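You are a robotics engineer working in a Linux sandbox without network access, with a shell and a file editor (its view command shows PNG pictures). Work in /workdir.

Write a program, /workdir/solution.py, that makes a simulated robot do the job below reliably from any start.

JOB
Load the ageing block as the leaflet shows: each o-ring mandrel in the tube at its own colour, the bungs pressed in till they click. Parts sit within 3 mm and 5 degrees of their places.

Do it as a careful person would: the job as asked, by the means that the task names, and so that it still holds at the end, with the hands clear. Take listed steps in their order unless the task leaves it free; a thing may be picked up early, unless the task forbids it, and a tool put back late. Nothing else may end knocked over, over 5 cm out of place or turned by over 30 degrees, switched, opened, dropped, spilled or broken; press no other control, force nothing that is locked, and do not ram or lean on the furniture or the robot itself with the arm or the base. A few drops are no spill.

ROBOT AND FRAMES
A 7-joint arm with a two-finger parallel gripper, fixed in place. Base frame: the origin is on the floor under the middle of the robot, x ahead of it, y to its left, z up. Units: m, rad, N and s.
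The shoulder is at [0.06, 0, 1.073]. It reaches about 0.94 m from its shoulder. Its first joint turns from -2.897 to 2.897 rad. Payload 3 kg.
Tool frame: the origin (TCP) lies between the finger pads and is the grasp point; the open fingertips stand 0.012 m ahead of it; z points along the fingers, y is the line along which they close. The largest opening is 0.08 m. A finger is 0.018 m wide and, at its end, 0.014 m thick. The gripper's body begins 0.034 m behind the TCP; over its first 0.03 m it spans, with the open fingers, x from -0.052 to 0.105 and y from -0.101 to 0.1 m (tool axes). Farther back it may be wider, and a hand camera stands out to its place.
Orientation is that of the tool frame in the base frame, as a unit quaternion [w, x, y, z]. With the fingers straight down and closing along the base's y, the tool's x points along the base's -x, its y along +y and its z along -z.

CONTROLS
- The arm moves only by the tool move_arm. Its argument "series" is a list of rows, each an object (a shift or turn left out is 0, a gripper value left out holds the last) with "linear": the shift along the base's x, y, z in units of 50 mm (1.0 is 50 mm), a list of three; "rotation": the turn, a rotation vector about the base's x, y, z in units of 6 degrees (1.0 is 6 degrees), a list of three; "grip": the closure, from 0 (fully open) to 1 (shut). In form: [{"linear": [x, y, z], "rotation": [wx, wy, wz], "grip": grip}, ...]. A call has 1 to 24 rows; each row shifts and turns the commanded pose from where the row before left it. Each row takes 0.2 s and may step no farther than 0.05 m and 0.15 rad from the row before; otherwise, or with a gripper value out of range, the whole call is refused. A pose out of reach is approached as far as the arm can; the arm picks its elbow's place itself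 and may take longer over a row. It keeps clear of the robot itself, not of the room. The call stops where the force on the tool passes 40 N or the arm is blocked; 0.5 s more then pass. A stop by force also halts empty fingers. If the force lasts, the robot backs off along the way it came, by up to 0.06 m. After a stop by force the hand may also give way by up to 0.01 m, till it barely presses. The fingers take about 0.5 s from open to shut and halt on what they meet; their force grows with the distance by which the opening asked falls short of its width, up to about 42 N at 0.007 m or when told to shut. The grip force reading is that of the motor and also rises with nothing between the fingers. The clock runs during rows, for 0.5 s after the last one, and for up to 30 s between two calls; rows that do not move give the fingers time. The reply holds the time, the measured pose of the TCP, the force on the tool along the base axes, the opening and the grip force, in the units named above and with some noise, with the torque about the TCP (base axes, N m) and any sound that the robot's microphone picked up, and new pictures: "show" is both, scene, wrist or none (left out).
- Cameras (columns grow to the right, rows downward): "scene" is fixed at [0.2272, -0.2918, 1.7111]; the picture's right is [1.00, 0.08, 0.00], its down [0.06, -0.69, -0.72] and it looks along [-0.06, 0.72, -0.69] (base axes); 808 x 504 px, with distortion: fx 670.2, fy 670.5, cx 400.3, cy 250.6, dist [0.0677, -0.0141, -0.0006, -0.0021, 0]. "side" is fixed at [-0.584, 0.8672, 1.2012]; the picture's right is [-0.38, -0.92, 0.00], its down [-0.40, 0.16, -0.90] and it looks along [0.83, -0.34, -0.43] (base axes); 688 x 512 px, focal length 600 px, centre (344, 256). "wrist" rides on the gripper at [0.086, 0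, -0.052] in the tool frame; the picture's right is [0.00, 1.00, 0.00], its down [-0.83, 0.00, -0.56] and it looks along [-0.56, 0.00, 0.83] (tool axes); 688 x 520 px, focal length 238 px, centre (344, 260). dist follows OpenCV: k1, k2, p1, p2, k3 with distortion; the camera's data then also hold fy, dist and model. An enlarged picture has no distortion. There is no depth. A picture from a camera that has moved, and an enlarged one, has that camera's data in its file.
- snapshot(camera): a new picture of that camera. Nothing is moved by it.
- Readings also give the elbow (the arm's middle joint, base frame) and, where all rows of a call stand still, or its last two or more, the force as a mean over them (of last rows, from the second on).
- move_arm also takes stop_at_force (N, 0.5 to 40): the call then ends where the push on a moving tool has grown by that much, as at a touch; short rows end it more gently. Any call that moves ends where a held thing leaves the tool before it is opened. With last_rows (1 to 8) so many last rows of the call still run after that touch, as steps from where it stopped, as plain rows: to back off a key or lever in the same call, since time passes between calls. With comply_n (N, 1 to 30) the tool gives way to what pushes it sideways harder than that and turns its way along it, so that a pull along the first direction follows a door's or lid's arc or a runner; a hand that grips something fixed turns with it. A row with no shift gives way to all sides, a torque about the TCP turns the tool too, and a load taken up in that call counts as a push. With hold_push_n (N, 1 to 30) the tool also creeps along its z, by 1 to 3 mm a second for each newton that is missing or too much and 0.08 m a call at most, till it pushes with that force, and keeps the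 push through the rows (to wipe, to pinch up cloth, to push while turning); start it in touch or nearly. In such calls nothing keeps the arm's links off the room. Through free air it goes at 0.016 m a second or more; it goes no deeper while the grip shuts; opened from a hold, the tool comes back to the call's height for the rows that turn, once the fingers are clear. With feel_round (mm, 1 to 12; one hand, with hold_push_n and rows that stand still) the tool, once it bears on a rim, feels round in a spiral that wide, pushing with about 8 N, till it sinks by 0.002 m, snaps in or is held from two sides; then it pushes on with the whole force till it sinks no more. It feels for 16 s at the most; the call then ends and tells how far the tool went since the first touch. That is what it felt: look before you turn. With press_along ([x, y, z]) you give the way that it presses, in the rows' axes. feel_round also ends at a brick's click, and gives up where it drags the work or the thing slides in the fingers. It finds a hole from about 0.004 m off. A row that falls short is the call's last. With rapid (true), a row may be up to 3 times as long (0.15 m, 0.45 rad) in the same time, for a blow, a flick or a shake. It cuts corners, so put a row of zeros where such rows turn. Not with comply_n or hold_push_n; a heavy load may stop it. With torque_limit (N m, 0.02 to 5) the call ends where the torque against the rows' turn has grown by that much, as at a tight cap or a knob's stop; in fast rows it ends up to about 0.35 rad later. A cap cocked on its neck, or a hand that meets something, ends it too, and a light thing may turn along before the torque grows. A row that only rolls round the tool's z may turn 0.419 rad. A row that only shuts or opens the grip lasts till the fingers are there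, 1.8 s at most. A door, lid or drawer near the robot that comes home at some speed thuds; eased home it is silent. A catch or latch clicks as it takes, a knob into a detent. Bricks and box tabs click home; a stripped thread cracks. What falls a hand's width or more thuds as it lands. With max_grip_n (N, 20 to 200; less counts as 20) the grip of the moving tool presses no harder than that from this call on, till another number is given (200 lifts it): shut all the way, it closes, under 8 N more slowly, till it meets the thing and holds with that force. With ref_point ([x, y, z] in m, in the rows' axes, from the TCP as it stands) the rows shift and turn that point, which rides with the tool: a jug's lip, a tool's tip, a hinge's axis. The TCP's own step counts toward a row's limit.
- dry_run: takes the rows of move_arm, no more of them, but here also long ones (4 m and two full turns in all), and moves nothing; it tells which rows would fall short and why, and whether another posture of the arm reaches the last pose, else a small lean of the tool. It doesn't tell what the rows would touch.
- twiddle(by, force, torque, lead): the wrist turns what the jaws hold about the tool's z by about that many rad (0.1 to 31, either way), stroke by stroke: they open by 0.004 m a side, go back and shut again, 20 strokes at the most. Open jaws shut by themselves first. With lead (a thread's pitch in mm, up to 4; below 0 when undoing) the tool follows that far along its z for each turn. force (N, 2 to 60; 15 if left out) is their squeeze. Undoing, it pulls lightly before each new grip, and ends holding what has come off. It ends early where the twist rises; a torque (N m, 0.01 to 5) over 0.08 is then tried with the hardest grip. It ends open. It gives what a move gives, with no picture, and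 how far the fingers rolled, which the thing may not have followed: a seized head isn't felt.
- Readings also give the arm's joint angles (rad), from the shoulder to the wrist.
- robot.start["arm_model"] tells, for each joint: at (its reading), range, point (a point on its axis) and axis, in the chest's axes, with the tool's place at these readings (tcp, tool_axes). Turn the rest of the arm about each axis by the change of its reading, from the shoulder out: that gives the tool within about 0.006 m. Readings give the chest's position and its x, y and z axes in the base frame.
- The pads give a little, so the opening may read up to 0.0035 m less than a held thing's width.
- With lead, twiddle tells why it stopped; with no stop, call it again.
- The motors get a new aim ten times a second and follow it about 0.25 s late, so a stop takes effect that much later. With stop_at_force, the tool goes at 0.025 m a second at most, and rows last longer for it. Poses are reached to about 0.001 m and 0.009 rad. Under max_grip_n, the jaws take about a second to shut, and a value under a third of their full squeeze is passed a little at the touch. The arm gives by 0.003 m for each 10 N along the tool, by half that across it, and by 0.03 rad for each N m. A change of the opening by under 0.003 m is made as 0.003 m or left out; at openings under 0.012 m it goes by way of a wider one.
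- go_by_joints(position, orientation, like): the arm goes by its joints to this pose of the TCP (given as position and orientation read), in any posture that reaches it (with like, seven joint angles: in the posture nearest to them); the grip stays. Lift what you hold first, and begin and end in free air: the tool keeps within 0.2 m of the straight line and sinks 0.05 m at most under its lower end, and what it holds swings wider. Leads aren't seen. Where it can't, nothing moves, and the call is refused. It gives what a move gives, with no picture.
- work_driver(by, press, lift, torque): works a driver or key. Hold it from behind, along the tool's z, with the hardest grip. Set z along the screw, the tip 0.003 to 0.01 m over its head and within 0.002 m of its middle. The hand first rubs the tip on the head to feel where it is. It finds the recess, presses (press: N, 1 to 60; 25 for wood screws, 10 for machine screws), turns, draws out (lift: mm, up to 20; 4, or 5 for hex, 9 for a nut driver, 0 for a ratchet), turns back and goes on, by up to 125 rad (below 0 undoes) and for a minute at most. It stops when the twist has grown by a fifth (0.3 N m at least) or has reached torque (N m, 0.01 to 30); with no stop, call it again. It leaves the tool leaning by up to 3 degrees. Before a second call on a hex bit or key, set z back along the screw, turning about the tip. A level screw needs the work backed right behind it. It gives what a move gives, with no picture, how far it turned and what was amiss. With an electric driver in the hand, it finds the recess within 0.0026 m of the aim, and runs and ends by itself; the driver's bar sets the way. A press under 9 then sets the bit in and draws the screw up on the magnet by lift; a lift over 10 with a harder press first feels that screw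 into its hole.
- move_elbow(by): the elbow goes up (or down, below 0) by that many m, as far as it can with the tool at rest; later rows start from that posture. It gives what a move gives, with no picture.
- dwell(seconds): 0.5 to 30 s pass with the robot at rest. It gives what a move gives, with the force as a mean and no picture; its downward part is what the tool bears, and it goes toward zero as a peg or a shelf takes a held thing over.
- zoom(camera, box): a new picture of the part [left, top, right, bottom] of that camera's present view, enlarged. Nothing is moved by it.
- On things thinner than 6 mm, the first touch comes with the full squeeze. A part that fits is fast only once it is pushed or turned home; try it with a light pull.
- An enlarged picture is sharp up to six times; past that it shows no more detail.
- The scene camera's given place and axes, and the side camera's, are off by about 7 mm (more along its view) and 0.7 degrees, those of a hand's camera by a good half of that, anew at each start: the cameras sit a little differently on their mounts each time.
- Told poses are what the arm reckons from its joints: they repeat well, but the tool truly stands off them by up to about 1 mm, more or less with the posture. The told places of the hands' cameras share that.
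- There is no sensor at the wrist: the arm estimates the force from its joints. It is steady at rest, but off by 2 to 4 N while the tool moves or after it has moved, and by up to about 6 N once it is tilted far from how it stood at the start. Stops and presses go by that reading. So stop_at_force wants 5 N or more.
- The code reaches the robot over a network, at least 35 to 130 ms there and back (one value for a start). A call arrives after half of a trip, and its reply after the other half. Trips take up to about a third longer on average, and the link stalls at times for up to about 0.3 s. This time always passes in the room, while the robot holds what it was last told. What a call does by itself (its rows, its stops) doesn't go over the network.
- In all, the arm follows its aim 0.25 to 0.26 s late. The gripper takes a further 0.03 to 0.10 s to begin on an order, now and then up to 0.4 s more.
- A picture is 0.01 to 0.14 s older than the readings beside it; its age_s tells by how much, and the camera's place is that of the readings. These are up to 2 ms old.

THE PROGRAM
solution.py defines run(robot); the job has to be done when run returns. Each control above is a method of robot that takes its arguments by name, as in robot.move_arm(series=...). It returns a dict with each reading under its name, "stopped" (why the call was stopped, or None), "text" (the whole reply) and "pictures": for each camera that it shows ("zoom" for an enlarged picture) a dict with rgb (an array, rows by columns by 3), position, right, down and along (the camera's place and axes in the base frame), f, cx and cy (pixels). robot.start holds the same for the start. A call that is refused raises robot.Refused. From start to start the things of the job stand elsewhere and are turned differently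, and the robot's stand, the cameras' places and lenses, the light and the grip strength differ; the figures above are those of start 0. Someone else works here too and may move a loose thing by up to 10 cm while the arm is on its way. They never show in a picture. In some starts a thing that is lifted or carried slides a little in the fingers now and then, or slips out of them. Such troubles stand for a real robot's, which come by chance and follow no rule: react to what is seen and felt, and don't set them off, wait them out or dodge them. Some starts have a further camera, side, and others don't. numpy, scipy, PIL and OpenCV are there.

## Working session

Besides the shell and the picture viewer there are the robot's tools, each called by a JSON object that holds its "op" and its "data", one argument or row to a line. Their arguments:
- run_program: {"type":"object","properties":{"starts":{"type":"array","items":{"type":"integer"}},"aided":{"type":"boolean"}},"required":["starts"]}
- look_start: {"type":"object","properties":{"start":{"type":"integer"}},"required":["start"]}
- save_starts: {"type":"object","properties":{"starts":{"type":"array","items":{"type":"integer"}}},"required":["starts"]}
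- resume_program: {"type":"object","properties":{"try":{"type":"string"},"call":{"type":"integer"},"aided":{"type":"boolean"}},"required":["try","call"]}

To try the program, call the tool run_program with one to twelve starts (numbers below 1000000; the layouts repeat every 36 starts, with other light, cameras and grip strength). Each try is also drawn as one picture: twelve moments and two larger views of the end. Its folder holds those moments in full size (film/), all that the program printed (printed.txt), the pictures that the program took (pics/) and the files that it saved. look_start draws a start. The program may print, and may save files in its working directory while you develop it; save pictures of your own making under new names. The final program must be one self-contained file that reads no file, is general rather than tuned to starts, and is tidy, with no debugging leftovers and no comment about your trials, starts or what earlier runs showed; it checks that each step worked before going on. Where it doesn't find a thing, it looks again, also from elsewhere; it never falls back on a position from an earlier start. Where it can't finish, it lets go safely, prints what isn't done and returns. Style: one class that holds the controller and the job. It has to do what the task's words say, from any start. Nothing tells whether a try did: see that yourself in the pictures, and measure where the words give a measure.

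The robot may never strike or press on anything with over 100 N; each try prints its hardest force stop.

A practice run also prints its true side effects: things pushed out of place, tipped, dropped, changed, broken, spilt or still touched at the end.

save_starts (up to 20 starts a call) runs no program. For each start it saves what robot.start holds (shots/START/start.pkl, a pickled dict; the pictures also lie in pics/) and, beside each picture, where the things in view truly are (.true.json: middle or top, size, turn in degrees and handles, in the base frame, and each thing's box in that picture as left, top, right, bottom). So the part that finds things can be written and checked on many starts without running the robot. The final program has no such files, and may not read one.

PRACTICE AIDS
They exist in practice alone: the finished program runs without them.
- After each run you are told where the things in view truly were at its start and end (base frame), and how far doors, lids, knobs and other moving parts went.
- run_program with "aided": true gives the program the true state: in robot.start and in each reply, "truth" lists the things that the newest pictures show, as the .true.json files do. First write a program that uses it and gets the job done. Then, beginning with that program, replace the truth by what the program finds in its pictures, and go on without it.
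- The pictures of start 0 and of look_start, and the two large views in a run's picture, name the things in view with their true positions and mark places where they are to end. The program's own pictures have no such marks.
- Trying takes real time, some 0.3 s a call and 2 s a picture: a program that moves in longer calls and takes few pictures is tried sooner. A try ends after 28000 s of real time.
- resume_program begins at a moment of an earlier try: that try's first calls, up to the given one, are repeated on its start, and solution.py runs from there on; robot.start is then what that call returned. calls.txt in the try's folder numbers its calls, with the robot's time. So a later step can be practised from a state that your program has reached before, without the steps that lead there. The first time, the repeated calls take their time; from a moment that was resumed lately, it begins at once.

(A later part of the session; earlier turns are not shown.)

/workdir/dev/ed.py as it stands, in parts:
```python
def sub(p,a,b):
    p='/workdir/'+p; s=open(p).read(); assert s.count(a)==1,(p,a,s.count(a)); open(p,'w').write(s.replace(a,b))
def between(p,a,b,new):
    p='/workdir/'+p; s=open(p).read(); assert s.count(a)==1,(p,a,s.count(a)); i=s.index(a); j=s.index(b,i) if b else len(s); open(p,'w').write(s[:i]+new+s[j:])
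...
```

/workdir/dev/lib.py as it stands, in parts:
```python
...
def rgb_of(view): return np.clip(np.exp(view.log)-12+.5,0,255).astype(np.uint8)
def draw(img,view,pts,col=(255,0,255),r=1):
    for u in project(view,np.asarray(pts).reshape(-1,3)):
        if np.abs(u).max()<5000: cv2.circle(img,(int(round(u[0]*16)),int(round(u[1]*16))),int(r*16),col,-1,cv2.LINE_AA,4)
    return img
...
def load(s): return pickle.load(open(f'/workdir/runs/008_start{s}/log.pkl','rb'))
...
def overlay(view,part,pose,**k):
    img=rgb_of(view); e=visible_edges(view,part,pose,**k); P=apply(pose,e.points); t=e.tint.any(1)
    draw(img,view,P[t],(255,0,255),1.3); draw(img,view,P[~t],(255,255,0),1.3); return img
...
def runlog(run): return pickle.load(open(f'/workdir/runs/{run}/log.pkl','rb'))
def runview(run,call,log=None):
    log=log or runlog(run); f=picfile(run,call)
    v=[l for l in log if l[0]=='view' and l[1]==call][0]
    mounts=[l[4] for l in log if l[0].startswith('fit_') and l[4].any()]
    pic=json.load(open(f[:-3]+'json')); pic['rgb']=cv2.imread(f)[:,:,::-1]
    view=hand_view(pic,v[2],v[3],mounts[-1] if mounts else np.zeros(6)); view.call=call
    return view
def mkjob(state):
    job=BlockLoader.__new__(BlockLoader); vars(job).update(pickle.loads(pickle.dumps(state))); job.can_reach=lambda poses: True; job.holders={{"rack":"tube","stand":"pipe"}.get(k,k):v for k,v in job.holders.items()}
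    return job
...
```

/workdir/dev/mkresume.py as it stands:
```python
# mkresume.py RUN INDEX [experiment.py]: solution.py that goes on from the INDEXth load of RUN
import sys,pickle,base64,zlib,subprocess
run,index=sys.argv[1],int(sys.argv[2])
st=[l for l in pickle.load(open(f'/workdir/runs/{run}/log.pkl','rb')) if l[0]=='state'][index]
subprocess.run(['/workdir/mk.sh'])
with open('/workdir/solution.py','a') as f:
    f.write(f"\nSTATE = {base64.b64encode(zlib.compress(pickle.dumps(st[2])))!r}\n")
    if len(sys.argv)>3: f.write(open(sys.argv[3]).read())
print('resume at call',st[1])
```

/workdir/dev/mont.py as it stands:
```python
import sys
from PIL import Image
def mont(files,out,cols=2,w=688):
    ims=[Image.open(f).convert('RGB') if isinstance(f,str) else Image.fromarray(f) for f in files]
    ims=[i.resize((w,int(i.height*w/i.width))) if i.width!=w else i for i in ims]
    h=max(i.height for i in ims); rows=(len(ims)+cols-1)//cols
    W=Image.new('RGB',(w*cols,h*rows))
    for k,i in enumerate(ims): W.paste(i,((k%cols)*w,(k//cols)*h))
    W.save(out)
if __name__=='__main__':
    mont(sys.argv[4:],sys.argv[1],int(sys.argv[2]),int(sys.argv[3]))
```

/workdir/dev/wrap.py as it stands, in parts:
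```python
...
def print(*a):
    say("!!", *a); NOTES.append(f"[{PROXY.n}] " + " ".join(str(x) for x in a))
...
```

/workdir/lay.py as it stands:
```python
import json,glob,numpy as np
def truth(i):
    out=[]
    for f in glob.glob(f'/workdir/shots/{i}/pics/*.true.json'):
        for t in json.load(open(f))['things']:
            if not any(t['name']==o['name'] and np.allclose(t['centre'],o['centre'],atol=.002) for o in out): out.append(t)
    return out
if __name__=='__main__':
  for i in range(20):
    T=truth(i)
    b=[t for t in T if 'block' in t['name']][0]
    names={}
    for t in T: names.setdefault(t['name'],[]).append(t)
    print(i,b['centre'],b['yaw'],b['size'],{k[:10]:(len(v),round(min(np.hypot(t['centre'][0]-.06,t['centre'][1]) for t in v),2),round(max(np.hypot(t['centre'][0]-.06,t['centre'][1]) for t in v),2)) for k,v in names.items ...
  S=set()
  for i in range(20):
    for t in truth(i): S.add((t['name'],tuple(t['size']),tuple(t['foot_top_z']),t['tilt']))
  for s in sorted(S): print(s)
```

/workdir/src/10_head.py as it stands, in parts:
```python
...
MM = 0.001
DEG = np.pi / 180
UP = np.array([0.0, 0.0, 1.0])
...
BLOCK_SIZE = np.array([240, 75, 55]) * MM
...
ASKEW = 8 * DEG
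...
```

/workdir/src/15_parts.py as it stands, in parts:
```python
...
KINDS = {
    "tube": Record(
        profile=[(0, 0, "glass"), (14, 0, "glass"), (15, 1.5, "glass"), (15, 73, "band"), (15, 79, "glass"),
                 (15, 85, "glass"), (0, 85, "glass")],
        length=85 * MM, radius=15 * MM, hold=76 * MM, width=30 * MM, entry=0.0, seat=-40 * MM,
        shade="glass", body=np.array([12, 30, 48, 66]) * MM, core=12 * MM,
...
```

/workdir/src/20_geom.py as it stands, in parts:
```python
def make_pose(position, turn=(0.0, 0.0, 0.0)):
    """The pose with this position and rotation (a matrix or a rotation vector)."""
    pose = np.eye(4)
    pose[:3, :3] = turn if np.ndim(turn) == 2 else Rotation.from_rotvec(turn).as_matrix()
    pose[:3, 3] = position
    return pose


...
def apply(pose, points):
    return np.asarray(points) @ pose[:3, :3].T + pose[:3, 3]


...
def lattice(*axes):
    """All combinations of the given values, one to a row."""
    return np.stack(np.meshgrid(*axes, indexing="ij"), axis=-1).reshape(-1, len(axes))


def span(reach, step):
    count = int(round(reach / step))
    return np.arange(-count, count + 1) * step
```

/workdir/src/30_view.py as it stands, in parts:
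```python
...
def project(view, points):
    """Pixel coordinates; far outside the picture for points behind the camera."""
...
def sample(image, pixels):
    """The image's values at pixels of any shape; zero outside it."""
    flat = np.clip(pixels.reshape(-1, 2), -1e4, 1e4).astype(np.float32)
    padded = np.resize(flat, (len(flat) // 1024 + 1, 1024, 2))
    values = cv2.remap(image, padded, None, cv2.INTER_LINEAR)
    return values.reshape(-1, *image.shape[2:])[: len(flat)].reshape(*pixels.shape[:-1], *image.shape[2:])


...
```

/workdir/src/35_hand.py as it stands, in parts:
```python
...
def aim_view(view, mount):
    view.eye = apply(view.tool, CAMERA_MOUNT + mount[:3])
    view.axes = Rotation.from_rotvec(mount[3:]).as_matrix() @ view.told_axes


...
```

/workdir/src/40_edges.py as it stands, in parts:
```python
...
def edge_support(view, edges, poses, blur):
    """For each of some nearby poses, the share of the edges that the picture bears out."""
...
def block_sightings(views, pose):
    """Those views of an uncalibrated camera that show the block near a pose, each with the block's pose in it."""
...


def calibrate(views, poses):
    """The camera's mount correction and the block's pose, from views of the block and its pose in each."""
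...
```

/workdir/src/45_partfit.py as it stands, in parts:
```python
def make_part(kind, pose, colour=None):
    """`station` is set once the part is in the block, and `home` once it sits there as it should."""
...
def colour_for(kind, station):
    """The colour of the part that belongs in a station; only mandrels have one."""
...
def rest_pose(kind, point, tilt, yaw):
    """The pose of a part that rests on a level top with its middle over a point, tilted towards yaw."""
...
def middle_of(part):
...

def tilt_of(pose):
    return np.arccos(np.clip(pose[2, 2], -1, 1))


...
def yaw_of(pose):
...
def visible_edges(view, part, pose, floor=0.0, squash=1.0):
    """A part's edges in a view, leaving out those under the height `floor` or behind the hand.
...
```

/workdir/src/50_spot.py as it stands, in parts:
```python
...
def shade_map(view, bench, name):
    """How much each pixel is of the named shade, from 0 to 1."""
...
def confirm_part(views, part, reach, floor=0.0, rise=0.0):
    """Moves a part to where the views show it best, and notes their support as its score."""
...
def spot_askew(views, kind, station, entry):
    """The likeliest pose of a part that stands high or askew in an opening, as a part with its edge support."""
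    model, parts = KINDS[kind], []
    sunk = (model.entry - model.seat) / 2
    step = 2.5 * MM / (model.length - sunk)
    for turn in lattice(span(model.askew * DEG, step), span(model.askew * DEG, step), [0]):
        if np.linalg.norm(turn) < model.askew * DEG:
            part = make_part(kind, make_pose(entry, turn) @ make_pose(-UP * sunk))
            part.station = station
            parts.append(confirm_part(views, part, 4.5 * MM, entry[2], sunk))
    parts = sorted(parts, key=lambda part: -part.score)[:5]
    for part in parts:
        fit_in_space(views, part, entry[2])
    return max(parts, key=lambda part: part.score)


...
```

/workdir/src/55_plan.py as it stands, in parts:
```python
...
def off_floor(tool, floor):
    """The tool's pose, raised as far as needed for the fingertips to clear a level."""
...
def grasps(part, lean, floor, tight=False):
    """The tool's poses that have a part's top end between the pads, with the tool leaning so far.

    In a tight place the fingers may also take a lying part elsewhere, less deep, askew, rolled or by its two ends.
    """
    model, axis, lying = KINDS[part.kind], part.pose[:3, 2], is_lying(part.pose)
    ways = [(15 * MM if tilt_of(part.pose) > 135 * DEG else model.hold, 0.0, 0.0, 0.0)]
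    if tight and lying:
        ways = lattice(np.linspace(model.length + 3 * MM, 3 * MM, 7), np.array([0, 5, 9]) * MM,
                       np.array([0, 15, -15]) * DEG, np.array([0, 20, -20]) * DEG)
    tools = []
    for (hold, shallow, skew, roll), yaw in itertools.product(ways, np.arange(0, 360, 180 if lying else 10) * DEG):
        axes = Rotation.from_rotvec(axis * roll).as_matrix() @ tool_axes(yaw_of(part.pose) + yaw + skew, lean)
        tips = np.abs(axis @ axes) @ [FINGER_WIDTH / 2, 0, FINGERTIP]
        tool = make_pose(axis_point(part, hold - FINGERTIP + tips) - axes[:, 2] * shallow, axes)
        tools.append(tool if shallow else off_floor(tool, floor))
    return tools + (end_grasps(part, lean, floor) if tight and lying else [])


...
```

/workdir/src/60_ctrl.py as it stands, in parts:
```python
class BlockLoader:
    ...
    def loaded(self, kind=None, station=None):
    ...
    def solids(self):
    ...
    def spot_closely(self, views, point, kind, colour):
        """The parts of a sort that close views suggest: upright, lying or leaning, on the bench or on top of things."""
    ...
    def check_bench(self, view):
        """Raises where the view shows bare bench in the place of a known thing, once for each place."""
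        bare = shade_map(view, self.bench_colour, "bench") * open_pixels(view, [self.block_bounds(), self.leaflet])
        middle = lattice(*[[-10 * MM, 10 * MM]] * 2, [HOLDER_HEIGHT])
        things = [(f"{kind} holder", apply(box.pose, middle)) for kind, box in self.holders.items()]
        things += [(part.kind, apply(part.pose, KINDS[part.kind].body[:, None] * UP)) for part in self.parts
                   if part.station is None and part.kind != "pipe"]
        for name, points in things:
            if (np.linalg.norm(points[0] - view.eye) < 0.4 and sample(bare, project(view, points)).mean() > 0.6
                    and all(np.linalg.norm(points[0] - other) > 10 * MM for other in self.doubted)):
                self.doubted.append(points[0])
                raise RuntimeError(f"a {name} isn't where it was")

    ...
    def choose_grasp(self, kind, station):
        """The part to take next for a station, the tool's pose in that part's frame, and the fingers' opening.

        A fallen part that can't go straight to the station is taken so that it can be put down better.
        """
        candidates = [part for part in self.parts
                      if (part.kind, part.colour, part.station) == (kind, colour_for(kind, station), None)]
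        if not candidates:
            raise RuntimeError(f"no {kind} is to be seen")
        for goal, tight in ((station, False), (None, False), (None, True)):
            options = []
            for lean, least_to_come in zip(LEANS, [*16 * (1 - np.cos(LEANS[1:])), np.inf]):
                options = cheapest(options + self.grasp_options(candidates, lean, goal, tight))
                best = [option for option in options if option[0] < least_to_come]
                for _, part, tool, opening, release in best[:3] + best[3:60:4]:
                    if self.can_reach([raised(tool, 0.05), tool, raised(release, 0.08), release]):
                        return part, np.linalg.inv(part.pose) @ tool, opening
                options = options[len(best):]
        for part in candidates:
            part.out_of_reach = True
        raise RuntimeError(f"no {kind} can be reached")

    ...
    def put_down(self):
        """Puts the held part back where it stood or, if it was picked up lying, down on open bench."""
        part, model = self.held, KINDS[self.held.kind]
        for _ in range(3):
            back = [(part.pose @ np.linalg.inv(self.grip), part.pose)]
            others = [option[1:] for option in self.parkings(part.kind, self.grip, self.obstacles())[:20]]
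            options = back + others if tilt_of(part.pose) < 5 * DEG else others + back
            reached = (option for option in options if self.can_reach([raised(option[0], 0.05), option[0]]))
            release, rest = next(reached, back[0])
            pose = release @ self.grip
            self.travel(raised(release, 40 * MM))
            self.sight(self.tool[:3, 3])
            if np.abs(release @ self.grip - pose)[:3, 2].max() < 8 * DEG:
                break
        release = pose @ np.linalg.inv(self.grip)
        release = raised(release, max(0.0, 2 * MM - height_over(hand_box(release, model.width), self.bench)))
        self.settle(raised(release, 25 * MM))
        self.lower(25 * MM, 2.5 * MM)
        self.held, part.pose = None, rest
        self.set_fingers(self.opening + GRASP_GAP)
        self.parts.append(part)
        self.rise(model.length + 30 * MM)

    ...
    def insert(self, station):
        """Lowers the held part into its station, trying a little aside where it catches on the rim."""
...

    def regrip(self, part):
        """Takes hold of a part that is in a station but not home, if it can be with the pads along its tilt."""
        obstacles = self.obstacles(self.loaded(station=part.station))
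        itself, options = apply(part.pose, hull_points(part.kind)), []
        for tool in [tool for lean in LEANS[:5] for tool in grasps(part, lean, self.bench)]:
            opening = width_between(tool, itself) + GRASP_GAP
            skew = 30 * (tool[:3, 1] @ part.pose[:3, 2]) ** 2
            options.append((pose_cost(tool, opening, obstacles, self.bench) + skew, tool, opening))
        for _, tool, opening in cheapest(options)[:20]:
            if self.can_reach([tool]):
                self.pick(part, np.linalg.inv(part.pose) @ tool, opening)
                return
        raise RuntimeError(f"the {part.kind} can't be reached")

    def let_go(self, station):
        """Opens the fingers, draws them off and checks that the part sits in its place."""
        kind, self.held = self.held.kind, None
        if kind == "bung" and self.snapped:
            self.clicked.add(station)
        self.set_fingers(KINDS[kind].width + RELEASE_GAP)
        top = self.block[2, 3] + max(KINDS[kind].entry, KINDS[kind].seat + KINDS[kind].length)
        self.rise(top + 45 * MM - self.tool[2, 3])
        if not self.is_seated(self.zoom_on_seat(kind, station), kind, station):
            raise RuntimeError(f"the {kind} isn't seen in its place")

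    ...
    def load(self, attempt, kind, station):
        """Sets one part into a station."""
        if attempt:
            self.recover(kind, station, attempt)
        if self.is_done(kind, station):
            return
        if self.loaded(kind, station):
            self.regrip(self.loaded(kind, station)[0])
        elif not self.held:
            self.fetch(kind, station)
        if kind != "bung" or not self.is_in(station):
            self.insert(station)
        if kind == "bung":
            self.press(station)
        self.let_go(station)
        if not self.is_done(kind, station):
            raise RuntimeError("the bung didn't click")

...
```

View /tmp/m.png

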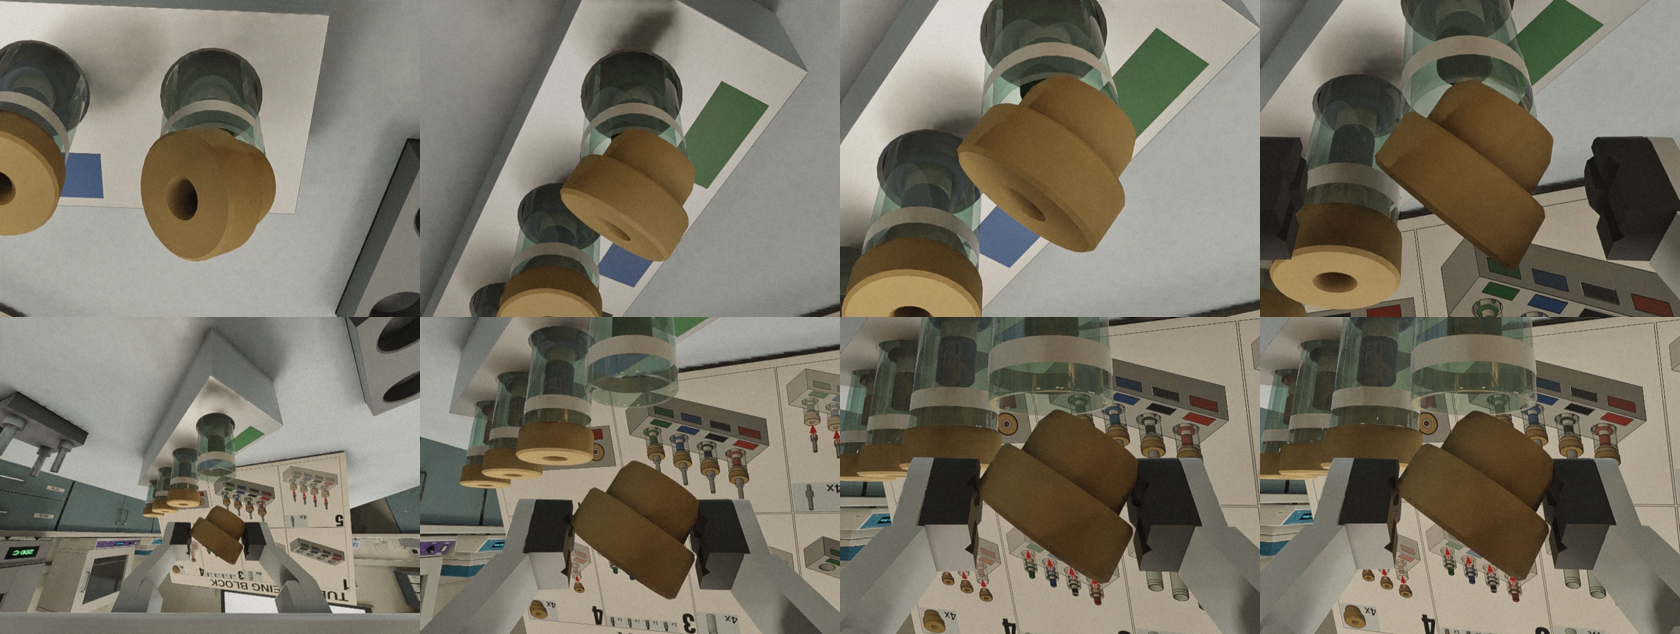

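```bash
cd /workdir && grep -n -v "held#\|pushed\|block#\|elbow" runs/054_start31/detail.txt | sed -n 8,70p | cut -c1-170; cat dev/lib.py | head -80
```

```text
13:   bung#17 0.78 dfoot [-0.1  0.1  0.3] dtop [-0.   0.1  0.3]
14:   bung#21 0.81 dfoot [ 0.6 -0.2  0.4] dtop [ 0.5 -0.3  0.4]
21:   tube#27 0.52 dfoot [-0.3 -0.7  0. ] dtop [-0.3 -0.8  0. ]
70:!! Setback: the bung won't go in
71:put down call 98
77:   rest [378.5 276.5 730.7] tilt 0
80:   bung#110 0.20 dfoot [-2.3 -2.2 -8.4] dtop [-2.3 -2.2 -8.4]
81:   not seated bung 3
84:   bung#114 0.15 dfoot [ 0.8 -1.7 -7.9] dtop [ 0.8 -1.7 -7.9]
85:   not seated bung 3
87:   bung#118 0.22 dfoot [-2.7  0.8 -8.1] dtop [-2.7  0.9 -8.1]
88:   not seated bung 3
89:   askew bung 3 0.21 foot-entry [ 0.   7.1 -8.2] tilt 47 middle [509.2 354.5 830.7] s 9.4
91:bench ['tube', 'pipe'] pip:0.52 pip:0.48 pip:0.45 pip:0.43 call 130
92:   lead bung 0.65 [388.9 284.2 746. ] tilt 70 yaw -92
93:   lead bung 0.59 [388.9 284.2 742.7] tilt 180 yaw 0
94:   lead bung 0.57 [387.4 284.2 746. ] tilt 70 yaw -84
95:   lead bung 0.56 [385.9 279.7 742.7] tilt 0 yaw 0
96:inspect [388.9 284.2 730.7] missing [('bung', None)]
97:   -> False calls 130 138 s 18
98:inspect [570.4 291.7 730.7] missing [('bung', None)]
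99:   -> False calls 138 146 s 15
100:!! Setback: no bung is to be seen
102:   bung#149 0.21 dfoot [-2.3 -2.2 -8.5] dtop [-2.3 -2.2 -8.5]
103:   not seated bung 3
105:   bung#152 0.14 dfoot [-2.1 -2.4 -8.1] dtop [-2.1 -2.4 -8.1]
106:   not seated bung 3
108:   bung#156 0.21 dfoot [-2.3  0.  -8.1] dtop [-2.3  0.  -8.1]
109:   not seated bung 3
110:   askew bung 3 0.21 foot-entry [  1.4   7.  -10.1] tilt 47 middle [510.6 354.5 828.8] s 9.8
113:bench ['tube', 'pipe'] pip:0.51 pip:0.49 pip:0.48 pip:0.47 call 169
114:   lead bung 0.72 [388.8 284.  746. ] tilt 70 yaw -96
115:   lead bung 0.63 [388.8 284.  742.7] tilt 180 yaw 0
116:   lead bung 0.62 [387.3 284.  746. ] tilt 70 yaw -84
117:   lead bung 0.61 [387.3 279.5 742.7] tilt 0 yaw 0
118:inspect [570.3 291.5 730.7] missing [('bung', None)]
119:   -> False calls 169 177 s 19
120:bung 3 tilt 70 call 178 t 827.7: at [390. 295. 742.] turn 44 lean 24 hold [ 0.  0. 25.] open 49 plan s 2.9
121:!! Setback: a bung isn't where it was
123:   bung#184 0.19 dfoot [-1.5 -1.4 -8. ] dtop [-1.5 -1.4 -8. ]
124:   not seated bung 3
126:   bung#187 0.15 dfoot [ 0.1 -2.2 -7.3] dtop [ 0.1 -2.2 -7.3]
127:   not seated bung 3
130:   bung#192 0.22 dfoot [-2.8  0.8 -8.1] dtop [-2.8  0.8 -8.1]
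131:   not seated bung 3
132:   askew bung 3 0.21 foot-entry [  2.8   7.2 -10.4] tilt 51 middle [511.8 354.6 827.9] s 8.9
137:bench ['tube', 'pipe'] pip:0.51 pip:0.48 pip:0.44 pip:0.44 call 207
138:   lead bung 0.67 [388.7 282.5 746. ] tilt 70 yaw -96
139:   lead bung 0.67 [388.8 282.5 746. ] tilt 70 yaw -96
140:   lead bung 0.62 [388.7 282.5 742.7] tilt 180 yaw 0
141:   lead bung 0.58 [387.2 279.5 742.7] tilt 0 yaw 0
142:inspect [570.2 291.5 730.7] missing [('bung', None)]
143:   -> False calls 207 215 s 18
144:!! Setback: no bung is to be seen
146:   bung#218 0.20 dfoot [-2.4 -0.7 -7.7] dtop [-2.4 -0.7 -7.7]
147:   not seated bung 3
149:   bung#221 0.16 dfoot [-0.9 -2.3 -7.9] dtop [-0.9 -2.3 -7.9]
150:   not seated bung 3
152:   bung#225 0.21 dfoot [-2.8  0.8 -8.1] dtop [-2.8  0.8 -8.1]
153:   not seated bung 3
154:   askew bung 3 0.21 foot-entry [ 1.3  7.1 -9.7] tilt 48 middle [510.5 354.4 829.1] s 9.8
158:bench ['tube', 'pipe'] pip:0.51 pip:0.47 pip:0.46 pip:0.41 call 239
159:   lead bung 0.64 [388.9 284.  746. ] tilt 70 yaw -92
import glob,sys,pickle
sys.path.insert(0,'/workdir'); sys.path.insert(0,'/workdir/dev')
for _f in sorted(glob.glob('/workdir/src/*.py')): exec(compile(open(_f).read(),_f,'exec'))
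from mont import mont
from lay import truth
np.set_printoptions(precision=3,suppress=True,linewidth=160)
def lview(l,mount=np.zeros(6),opening=.08):
    return hand_view(l[3],make_pose(l[1],l[2]),opening,mount)
def rgb_of(view): return np.clip(np.exp(view.log)-12+.5,0,255).astype(np.uint8)
def draw(img,view,pts,col=(255,0,255),r=1):
    for u in project(view,np.asarray(pts).reshape(-1,3)):
        if np.abs(u).max()<5000: cv2.circle(img,(int(round(u[0]*16)),int(round(u[1]*16))),int(r*16),col,-1,cv2.LINE_AA,4)
    return img
SETS=[37,2,3,4,5,6,7,11,12,13]
def load(s): return pickle.load(open(f'/workdir/runs/008_start{s}/log.pkl','rb'))
def kind_of(t): return {'ageing tube':'tube','o-ring mandrel':'mandrel','vent pipe':'pipe','bored bung':'bung'}.get(t['name'])
def truth_parts(T):
    out=[];k=0
    for t in T:
        if not kind_of(t): continue
        p=make_part(kind_of(t),make_pose([*t['centre'][:2],t['foot_top_z'][0]]))
        if p.kind=='mandrel': p.colour=STATIONS[k]; k+=1
        out.append(p)
    return out
def overlay(view,part,pose,**k):
    img=rgb_of(view); e=visible_edges(view,part,pose,**k); P=apply(pose,e.points); t=e.tint.any(1)
    draw(img,view,P[t],(255,0,255),1.3); draw(img,view,P[~t],(255,255,0),1.3); return img
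import json,os,re
def picfile(run,call):
    d=f'/workdir/runs/{run}'
    calls=[int(l.split()[0][1:]) for l in open(d+'/texts.txt') if re.match(r'#\d+ (snapshot|zoom)',l)]
    files=[f for f in sorted(glob.glob(d+'/pics/*.png'),key=lambda f:int(os.path.basename(f).split('_')[0])) if not os.path.basename(f).startswith('000')]
    return files[len(files)-len(calls):][calls.index(call)]
def runlog(run): return pickle.load(open(f'/workdir/runs/{run}/log.pkl','rb'))
def runview(run,call,log=None):
    log=log or runlog(run); f=picfile(run,call)
    v=[l for l in log if l[0]=='view' and l[1]==call][0]
    mounts=[l[4] for l in log if l[0].startswith('fit_') and l[4].any()]
    pic=json.load(open(f[:-3]+'json')); pic['rgb']=cv2.imread(f)[:,:,::-1]
    view=hand_view(pic,v[2],v[3],mounts[-1] if mounts else np.zeros(6)); view.call=call
    return view
def mkjob(state):
    job=BlockLoader.__new__(BlockLoader); vars(job).update(pickle.loads(pickle.dumps(state))); job.can_reach=lambda poses: True; job.holders={{"rack":"tube","stand":"pipe"}.get(k,k):v for k,v in job.holders.items()}
    return job
def falls(run):
    C=pickle.load(open(f'/workdir/runs/{run}/falls.pkl','rb'))
    for c in C:
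        c['run']=run
        c['views']=[Record(**{k:v for k,v in d.items() if k!='png'},slopes={},log=np.log(cv2.imdecode(np.frombuffer(d['png'],np.uint8),1).astype(np.float32)+12)) for d in c['views']]
    return C
```

```bash
cd /workdir/dev && cat > t60.py <<'E'
from lib import *
run='054_start31'; log=runlog(run)
l=[l for l in log if l[0]=='inspect'][0]
job=mkjob(l[2]); views=[runview(run,c,log) for c in l[1]]
for v in views: v.screens+=job.solids()
print(job.mount*1e3, job.bench)
parts=job.spot_closely(views,l[3],'bung',None)
for p in parts: print(round(p.score,2),middle_of(p)*1e3,round(tilt_of(p.pose)/DEG),round(yaw_of(p.pose)/DEG),[round(edge_support(v,visible_edges(v,p,p.pose),p.pose[None],.25*MM)[0],2) for v in views])
p=max(parts,key=lambda p:p.score)
ims=[]
for i,v in enumerate(views):
    im=overlay(v,p,p.pose); u=project(v,middle_of(p)[None])[0].astype(int); cv2.imwrite(f'/tmp/o{i}.png',im[max(u[1]-90,0):u[1]+90,max(u[0]-90,0):u[0]+90,::-1])
mont([f'/tmp/o{i}.png' for i in range(4)],'/tmp/m.png',4,400)
E
python3 t60.py
```

```text
[-0.213 -3.36   1.348  3.635  7.205 -2.728] 0.73068997203383
0.51 [387.717 284.224 743.89 ] 68 -94 [np.float64(0.44), np.float64(0.28), np.float64(0.77), np.float64(0.58)]
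0.48 [386.617 283.993 744.949] 70 -88 [np.float64(0.53), np.float64(0.34), np.float64(0.68), np.float64(0.44)]
0.34 [385.715 281.085 742.69 ] 0 0 [np.float64(0.34), np.float64(0.34), np.float64(0.46), np.float64(0.3)]
0.38 [389.327 281.983 742.69 ] 180 0 [np.float64(0.21), np.float64(0.41), np.float64(0.38), np.float64(0.37)]
0.46 [388.058 284.311 744.946] 71 -101 [np.float64(0.45), np.float64(0.23), np.float64(0.64), np.float64(0.46)]
0.28 [389.366 281.417 743.714] 70 167 [np.float64(0.24), np.float64(0.3), np.float64(0.42), np.float64(0.27)]
0.29 [384.774 279.927 745.875] 92 34 [np.float64(0.2), np.float64(0.3), np.float64(0.54), np.float64(0.29)]
0.29 [384.769 280.061 746.449] 87 38 [np.float64(0.17), np.float64(0.3), np.float64(0.5), np.float64(0.29)]
0.31 [385.423 279.735 748.188] 92 -89 [np.float64(0.32), np.float64(0.24), np.float64(0.31), np.float64(0.31)]
0.31 [385.117 279.644 747.377] 92 70 [np.float64(0.27), np.float64(0.21), np.float64(0.35), np.float64(0.34)]
0.34 [389.141 281.021 745.846] 70 -180 [np.float64(0.16), np.float64(0.37), np.float64(0.45), np.float64(0.31)]
0.31 [387.084 280.524 746.183] 70 156 [np.float64(0.31), np.float64(0.32), np.float64(0.31), np.float64(0.22)]
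```

View /tmp/m.png

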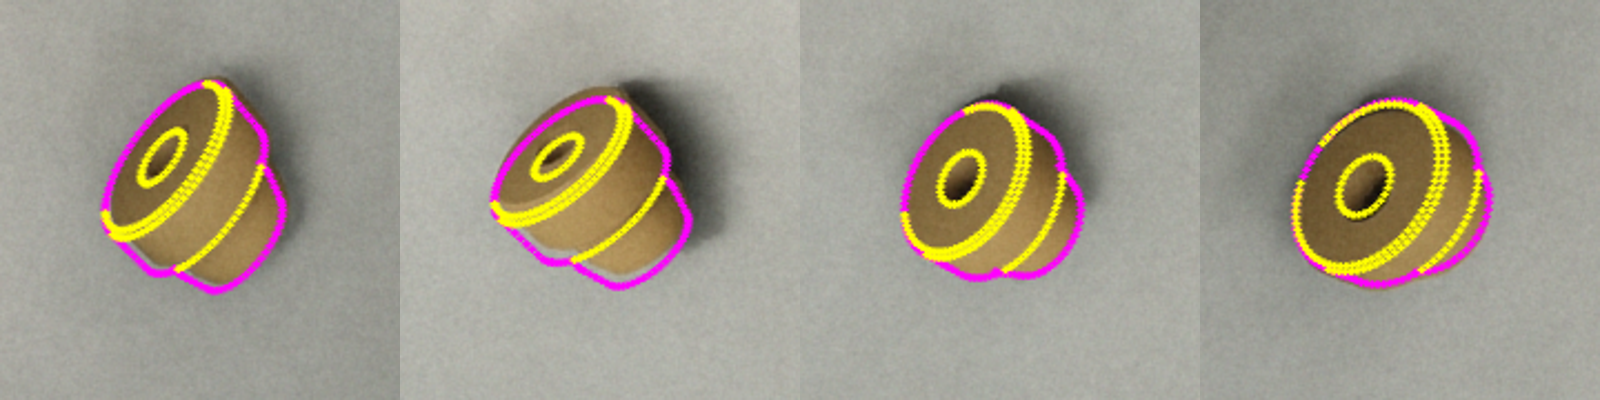

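```bash
cd /workdir/dev && cat t43.py | head -40; grep -n "def calibrate" -A32 ../src/40_edges.py; grep -n "def block_sightings" -A18 ../src/40_edges.py
```

```text
import glob,re,collections,numpy as np,sys
D=collections.defaultdict(list)
for f in sorted(sum([glob.glob(g+'/detail.txt') for g in sys.argv[1:]],[])):
    run=f.split('/')[1][4:]; L=open(f).read().split('\n')
    b=[l for l in L if l.startswith('bench')]
    if not b: continue
    it=re.findall(r'(\w+)~?:([\d.]+)',b[0])
    if len(it)!=16: print(run,'first bench has',len(it))
    for n,s in it: D['afar '+n].append((float(s),run))
    phase='cal'; kind=None; n=0
    for l in L:
        if l.startswith('bench'): phase='other'
        if l.startswith('!!'): phase='other'
        m=re.match(r'(tube|mandrel|bung|pipe) (\d) tilt (\d+)',l)
        if m: kind=m[1]; st=m[2]; phase='pick' if m[3]=='0' else 'other'; n=0; continue
        if l.startswith('   in:') and phase=='carry': phase='seated'
        m=re.match(r'   (\w+)#(\d+) ([\d.]+)',l)
        if not m: continue
        name,s=m[1],float(m[3]); k=kind+(st if kind=='mandrel' else '') if kind else ''
        if phase=='cal': D['cal block'].append((s,run))
        elif phase=='pick' and name==kind:
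            n+=1; D[f'close{n} {k}'].append((s,run))
            if n==2: phase='carry'
        elif phase=='carry': D[f'carry {kind}: {name}'].append((s,run))
        elif phase=='seated' and name==kind: D[f'seated {k}'].append((s,run))
for k in sorted(D):
    v=sorted(D[k]); a=np.array([x[0] for x in v]); print(f'{k:24s} n={len(v):4d} p5={np.percentile(a,5):.2f} med={np.median(a):.2f} lowest', ' '.join(f'{s:.2f}({r[5:]})' for s,r in v[:3]))
192:def calibrate(views, poses):
193-    """The camera's mount correction and the block's pose, from views of the block and its pose in each."""
194-    edges = block_edges()
195-    first = make_pose(np.median([pose[:3, 3] for pose in poses], axis=0), poses[0][:3, :3])
196-    prior = np.array([4 * MM] * 3 + [0.7 * DEG] * 3 + [20 * MM] * 3 + [3 * DEG])
197-
198-    def unpack(values):
199-        values = values * prior
200-        return values[:6], make_pose(values[6:9] + first[:3, 3], UP * values[9]) @ make_pose([0, 0, 0], first[:3, :3])
201-
202-    def gaps(values):
203-        mount, block = unpack(values)
204-        result = []
205-        for view, (found, normals, trust) in zip(views, sightings):
206-            aim_view(view, mount)
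207-            gap = ((project(view, apply(block, edges.points)) - found) * normals).sum(1)
208-            result.append(gap * np.sqrt(trust) * pixel_size(view, block[:3, 3]) / (0.5 * MM))
209-        return np.concatenate(result + [values])
210-
211-    values = np.zeros(len(prior))
212-    for reach in (1.5 * MM, 1 * MM, 0.6 * MM):
213-        sightings = []
214-        for view, pose in zip(views, poses):
215-            found, normals, trust = find_edges(view, edges, pose, reach)
216-            sightings.append((found, normals, trust * ~hidden_by_hand(view, apply(pose, edges.points))))
217-        values = least_squares(gaps, values, loss="soft_l1", f_scale=0.5).x
218-        mount, block = unpack(values)
219-        poses = [block] * len(views)
220-        for view in views:
221-            aim_view(view, mount)
222-    return mount, block
223-
224-
186:def block_sightings(views, pose):
187-    """Those views of an uncalibrated camera that show the block near a pose, each with the block's pose in it."""
188-    fits = [fit_block(view, pose, 16 * MM, loose=True) for view in views]
189-    return [(view, fitted) for view, (fitted, support) in zip(views, fits) if support > 0.6]
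190-
191-
192-def calibrate(views, poses):
193-    """The camera's mount correction and the block's pose, from views of the block and its pose in each."""
194-    edges = block_edges()
195-    first = make_pose(np.median([pose[:3, 3] for pose in poses], axis=0), poses[0][:3, :3])
196-    prior = np.array([4 * MM] * 3 + [0.7 * DEG] * 3 + [20 * MM] * 3 + [3 * DEG])
197-
198-    def unpack(values):
199-        values = values * prior
200-        return values[:6], make_pose(values[6:9] + first[:3, 3], UP * values[9]) @ make_pose([0, 0, 0], first[:3, :3])
201-
202-    def gaps(values):
203-        mount, block = unpack(values)
204-        result = []
```

```bash
cd /workdir/dev && ls -t t*.py | head -8; grep -l block_sightings *.py; cat $(grep -l "calibrate(" t4[4-9].py t5*.py | head -1) | head -40
```

```text
t60.py
t56.py
t55.py
t54.py
t53.py
t52.py
t51.py
t50.py
from lib import *
R=pickle.load(open('/workdir/dev/calruns.pkl','rb'))
def spread(views,parts,mount,dz):
    for v in views: aim_view(v,mount)
    devs=[]
    for p in parts:
        P=[]
        for v in views:
            if np.linalg.norm(v.eye-p.pose[:3,3])>0.5: continue
            q=make_part(p.kind,raised(p.pose,dz),p.colour)
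            pose,s=fit_resting(v,q,5*MM,rise=0.01*MM)
            if s>0.62: P.append(pose[:2,3])
        if len(P)>=3: devs+=list(np.linalg.norm(P-np.mean(P,0),axis=1))
    return np.sqrt(np.mean(np.square(devs)))*1e3
for run,r in list(R.items())[int(sys.argv[1])::2]:
    log=runlog(run)
    tour=[runview(run,c,log) for c in r['tour']]; cal=[runview(run,c,log) for c,_ in r['cal']]
    parts=[p for p in r['state']['parts'] if p.kind=='bung']
    for v in tour+cal: aim_view(v,np.zeros(6))
    m0,b0=calibrate(cal,[p for _,p in r['cal']])
    s0=spread(tour,parts,m0,0)
    fits=[fit_block(v,b0,4*MM) for v in tour]
    good=[(v,p) for v,(p,s) in zip(tour,fits) if s>0.6]
    for v in tour+cal: aim_view(v,np.zeros(6))
    fits0=[fit_block(v,b0,16*MM,loose=True) for v in tour]
    good=[(v,p) for v,(p,s) in zip(tour,fits0) if s>0.6]
    m1,b1=calibrate(cal+[v for v,_ in good],[p for _,p in r['cal']]+[p for _,p in good])
    s1=spread(tour,parts,m1,(b1-b0)[2,3])
    print(run[4:],len(cal),len(good),f'{s0:.2f} -> {s1:.2f}','dmount',((m1-m0)[:3]*1e3).round(1),((m1-m0)[3:]/DEG).round(2),'z',round(b0[2,3]*1e3,1),round(b1[2,3]*1e3,1),'yaw',round(np.degrees(np.arctan2(b0[1,0],b0[0,0])),2),round(np.degrees(np.arctan2(b1[1,0],b1[0,0])),2),flush=True)
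```

```bash
cd /workdir/dev && cat > t61.py <<'E'
from lib import *
R=pickle.load(open('/workdir/dev/calruns.pkl','rb')); r=R['047_start31']; log=runlog('047_start31')
tour=[runview('047_start31',c,log) for c in r['tour']]; cal=[runview('047_start31',c,log) for c,_ in r['cal']]
for v in tour+cal: aim_view(v,np.zeros(6))
vs,ps=zip(*block_sightings(cal+tour,r['cal'][0][1])); m1,b1=calibrate(vs,ps); print(m1*1e3,b1[:3,3]*1e3); pickle.dump((m1,b1),open('/tmp/cal31.pkl','wb'))
run='054_start31'; log=runlog(run)
l=[l for l in log if l[0]=='inspect'][0]
job=mkjob(l[2]); views=[runview(run,c,log) for c in l[1]]; job.bench=b1[2,3]-BLOCK_SIZE[2]
for v in views: v.screens+=job.solids(); aim_view(v,m1)
parts=job.spot_closely(views,np.r_[l[3][:2],job.bench],'bung',None)
for p in parts[:4]: print(round(p.score,2),middle_of(p)*1e3,round(tilt_of(p.pose)/DEG),round(yaw_of(p.pose)/DEG),np.round([edge_support(v,visible_edges(v,p,p.pose),p.pose[None],.25*MM)[0] for v in views],2))
E
python3 t61.py
```

```text
[-0.374 -3.779  1.218  3.058  3.293  7.451] [570.977 291.096 785.683]
0.74 [386.799 283.722 744.694] 68 -94 [0.77 0.76 0.73 0.73]
0.74 [386.805 283.732 744.78 ] 68 -92 [0.77 0.75 0.74 0.73]
0.37 [385.656 281.24  742.683] 0 0 [0.41 0.33 0.48 0.29]
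0.42 [387.496 283.141 742.683] 180 0 [0.42 0.41 0.29 0.45]
```

```bash
cd /workdir/dev && cat > t62.py <<'E'
from lib import *
run='054_start31'; log=runlog(run)
calls=[l[1] for l in log if l[0]=='view' and 177<l[1]<183]; print(calls)
v=runview(run,calls[0],log)
st=[l for l in log if l[0]=='state' and l[1]<calls[0]][-1]; job=mkjob(st[2])
bare=shade_map(v,job.bench_colour,'bench')
p=make_part('bung',rest_pose('bung',np.array([.3888,.284,.7307]),70*DEG,-96*DEG))
pts=apply(p.pose,KINDS['bung'].body[:,None]*UP); print(sample(bare,project(v,pts)))
im=rgb_of(v); draw(im,v,pts,(255,0,0),2); cv2.imwrite('/tmp/o0.png',im[:,:,::-1]); cv2.imwrite('/tmp/o1.png',(bare*255).astype(np.uint8))
mont(['/tmp/o0.png','/tmp/o1.png'],'/tmp/m.png',2,700)
E
python3 t62.py
```

```text
[181]
[0.98]
```

View /tmp/m.png

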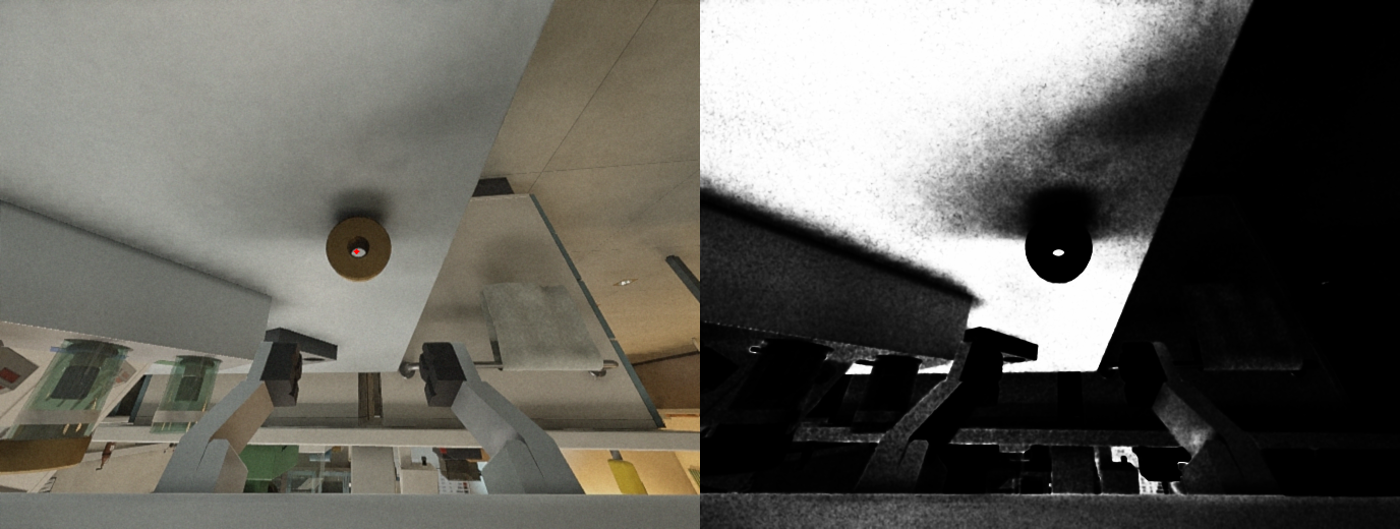

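```bash
cd /workdir && cat dev/ed.py && cp -r src src_old7 && python3 - <<'E'
import sys; sys.path.insert(0,'dev')
from ed import *
P='src/45_partfit.py'; S='src/50_spot.py'
sub(P,'''def tilt_of(pose):''','''def core_points(part):
    """Points that are sure to show a part and not what lies behind it, as its bore would."""
    model = KINDS[part.kind]
    return apply(part.pose, lattice(*[[-model.core / 2, model.core / 2]] * 2, model.body))


def tilt_of(pose):''')
sub(C,'''        things += [(part.kind, apply(part.pose, KINDS[part.kind].body[:, None] * UP)) for part in self.parts
                   if part.station is None and part.kind != "pipe"]
''','''        things += [(part.kind, core_points(part)) for part in self.parts if part.station is None and part.kind != "pipe"]
''')
sub(S,'''    for turn in lattice(span(model.askew * DEG, step), span(model.askew * DEG, step), [0]):
        if np.linalg.norm(turn) < model.askew * DEG:
            part = make_part(kind, make_pose(entry, turn) @ make_pose(-UP * sunk))
            part.station = station
            parts.append(confirm_part(views, part, 4.5 * MM, entry[2], sunk))
''','''    for x, y in lattice(*[span(model.askew * DEG, step)] * 2):
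        if np.hypot(x, y) < model.askew * DEG:
            pose = make_pose(entry, UP * np.arctan2(y, x)) @ make_pose([0, 0, 0], [0, np.hypot(x, y), 0])
            part = make_part(kind, pose @ make_pose(-UP * sunk))
            part.station = station
            parts.append(confirm_part(views, part, 4.5 * MM, entry[2], sunk))
''')
s=open(C).read()
a=s.index('    def regrip('); b=s.index('    def let_go(')
s=s[:a]+s[b:]; open(C,'w').write(s)
sub(C,'''        if self.loaded(kind, station):
            self.regrip(self.loaded(kind, station)[0])
        elif not self.held:
''','''        if not self.held:
''')
sub(C,'''        candidates = [part for part in self.parts
                      if (part.kind, part.colour, part.station) == (kind, colour_for(kind, station), None)]
''','''        candidates = self.loaded(kind, station) or [
            part for part in self.parts if (part.kind, part.colour, part.station) == (kind, colour_for(kind, station), None)]
''')
sub(C,'''        """The part to take next for a station, the tool's pose in that part's frame, and the fingers' opening.

        A fallen part that''','''        """The part to take next for a station, the tool's pose in that part's frame, and the fingers' opening.

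        One that is in the station but not home comes first. A fallen part that''')
E
grep -n "def choose_grasp" -A10 src/60_ctrl.py; grep -n "def fit_pose" -B2 -A22 src/40_edges.py
```

```text
def sub(p,a,b):
    p='/workdir/'+p; s=open(p).read(); assert s.count(a)==1,(p,a,s.count(a)); open(p,'w').write(s.replace(a,b))
def between(p,a,b,new):
    p='/workdir/'+p; s=open(p).read(); assert s.count(a)==1,(p,a,s.count(a)); i=s.index(a); j=s.index(b,i) if b else len(s); open(p,'w').write(s[:i]+new+s[j:])
C='src/60_ctrl.py'
485:    def choose_grasp(self, kind, station):
486-        """The part to take next for a station, the tool's pose in that part's frame, and the fingers' opening.
487-
488-        One that is in the station but not home comes first. A fallen part that can't go straight to the station is taken so that it can be put down better.
489-        """
490-        candidates = self.loaded(kind, station) or [
491-            part for part in self.parts if (part.kind, part.colour, part.station) == (kind, colour_for(kind, station), None)]
492-        if not candidates:
493-            raise RuntimeError(f"no {kind} is to be seen")
494-        for goal, tight in ((station, False), (None, False), (None, True)):
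495-            options = []
146-
147-
148:def fit_pose(view, edges_at, pose, sweep, freedoms, step=1 * MM):
149-    """Searches the twists in `sweep` round a pose and refines the best: (pose, edge support)."""
150-    edges = edges_at(pose)
151-    if len(edges.points) < 20:
152-        return pose, 0.0
153-    pivot = apply(pose, edges.points.mean(0))
154-    poses = shifted(pose, pivot, sweep)
155-    sparse = some_edges(edges, slice(None, None, len(edges.points) // 200 + 1))
156-    support = edge_support(view, sparse, poses, 0.5 * step)
157-    ends = edges.points[[edges.points[:, 2].argmin(), edges.points[:, 2].argmax()]]
158-    places = (ends @ poses[:, :3, :3].transpose(0, 2, 1) + poses[:, None, :3, 3])
159-    pixels = project(view, places)
160-    best = (pose, 0.0)
161-    for _ in range(3):
162-        index = support.argmax()
163-        if support[index] <= 0:
164-            break
165-        edges = edges_at(poses[index])
166-        if len(edges.points) >= 20:
167-            pivot = apply(poses[index], edges.points.mean(0))
168-            fitted = snap_to_edges([(view, edges)], poses[index], pivot, freedoms, 1.2 * step)
169-            best = best_fit([best, (fitted, edge_support(view, edges, fitted[None], 0.25 * MM)[0])])
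170-        support[np.abs(pixels - pixels[index]).max((1, 2)) * pixel_size(view, pivot) < 1.5 * step] = 0
```

```bash
cd /workdir && python3 - <<'E'
import sys; sys.path.insert(0,'dev')
from ed import *
between(C,'''        One that is in the station but not home comes first.''','''        if not candidates:''','''        One that is in the station but not home comes first.
        A fallen part that can't go straight to the station is taken so that it can be put down better.
        """
        sort = (kind, colour_for(kind, station))
        loose = [part for part in self.parts if (part.kind, part.colour) == sort and part.station is None]
        candidates = self.loaded(kind, station) or loose
''')
sub(C,'''        things += [(part.kind, core_points(part)) for part in self.parts if part.station is None and part.kind != "pipe"]
''','''        things += [(part.kind, core_points(part)) for part in self.parts
                   if part.station is None and part.kind != "pipe"]
''')
sub(C,'''            options = back + others if tilt_of(part.pose) < 5 * DEG else others + back
''','''            stood = tilt_of(part.pose) < 5 * DEG and part.pose[2, 3] < self.bench + 10 * MM
            options = back + others if stood else others + back
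''')
sub('src/55_plan.py','''        tools.append(tool if shallow else off_floor(tool, floor))
''','''        if lying or abs(axis @ axes[:, 1]) < np.sin(ASKEW):
            tools.append(tool if shallow else off_floor(tool, floor))
''')
sub('src/55_plan.py','''    """The tool's poses that have a part's top end between the pads, with the tool leaning so far.
''','''    """The tool's poses that have a part's top end between the pads, flat against them, with the tool leaning so far.
''')
E
cat > /tmp/x1.py <<'E'

def EXPERIMENT(job):
    kind, station = ("bung", 3)
    job.mount = np.array([-0.374, -3.779, 1.218, 3.058, 3.293, 7.451]) * 1e-3
    job.parts = [p for p in job.parts if not (p.kind == kind and p.station is None)]
    for attempt in range(1, 6):
        try:
            job.load(attempt, kind, station); break
        except RuntimeError as e:
            print("Setback:", e)
E
python3 dev/mkresume.py 047_start31 11 /tmp/x1.py
```

```text
2097 solution.py
resume at call 290
```

{"op": "resume_program", "data": {
  "try": "045_start31",
  "call": 346
}}

```text
start 31: the program ran to its end; ended at 625 s after 70 calls; force stops 0; side effects: none; picture: runs/055_start31/film.png
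truly, at the start (base frame, m): ageing block middle [0.571, 0.291, 0.757], turned 126.0 degrees; ageing tube middle [0.38, 0.498, 0.772], turned 58.0 degrees; ageing tube middle [0.358, 0.413, 0.772], turned -14.0 degrees; ageing tube middle [0.526, 0.573, 0.776], turned 30.0 degrees; ageing tube middle [0.558, 0.517, 0.776], turned 30.0 degrees; o-ring mandrel middle [0.562, 0.073, 0.762], turned -142.0 degrees; o-ring mandrel middle [0.458, -0.014, 0.762], turned 10.0 degrees; o-ring mandrel middle [0.468, 0.032, 0.762], turned -101.0 degrees; o-ring mandrel middle [0.399, -0.05, 0.762], turned 101.0 degrees; vent pipe middle [0.462, 0.143, 0.766], turned -1.0 degrees; vent pipe middle [0.461, 0.097, 0.766], turned -1.0 degrees; vent pipe middle [0.508, 0.141, 0.766], turned -1.0 degrees; vent pipe middle [0.507, 0.095, 0.766], turned -1.0 degrees; bored bung middle [0.415, 0.384, 0.742], turned -16.0 degrees; bored bung middle [0.389, 0.289, 0.742], turned -146.0 degrees; bored bung middle [0.4, 0.189, 0.742], turned -179.0 degrees
truly, at the end (base frame, m): ageing block middle [0.571, 0.291, 0.757], turned 126.0 degrees; ageing tube middle [0.613, 0.216, 0.787], turned 62.0 degrees; ageing tube middle [0.58, 0.263, 0.787], turned -25.0 degrees; ageing tube middle [0.547, 0.309, 0.787], turned 114.0 degrees; ageing tube middle [0.513, 0.354, 0.787], turned -138.0 degrees; o-ring mandrel middle [0.614, 0.217, 0.781], turned -125.0 degrees; o-ring mandrel middle [0.58, 0.263, 0.781], turned 11.0 degrees; o-ring mandrel middle [0.547, 0.308, 0.781], turned 65.0 degrees; o-ring mandrel middle [0.513, 0.353, 0.781], turned -69.0 degrees; vent pipe middle [0.462, 0.143, 0.766], turned -1.0 degrees; vent pipe middle [0.461, 0.097, 0.766], turned -1.0 degrees; vent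 pipe middle [0.508, 0.141, 0.766], turned -1.0 degrees; vent pipe middle [0.507, 0.095, 0.766], turned -1.0 degrees; bored bung middle [0.547, 0.309, 0.83], turned 114.0 degrees; bored bung middle [0.58, 0.263, 0.83], turned -115.0 degrees; bored bung middle [0.513, 0.354, 0.83], turned -138.0 degrees

loaded 12 clicked 4 calls 68 real 224
```

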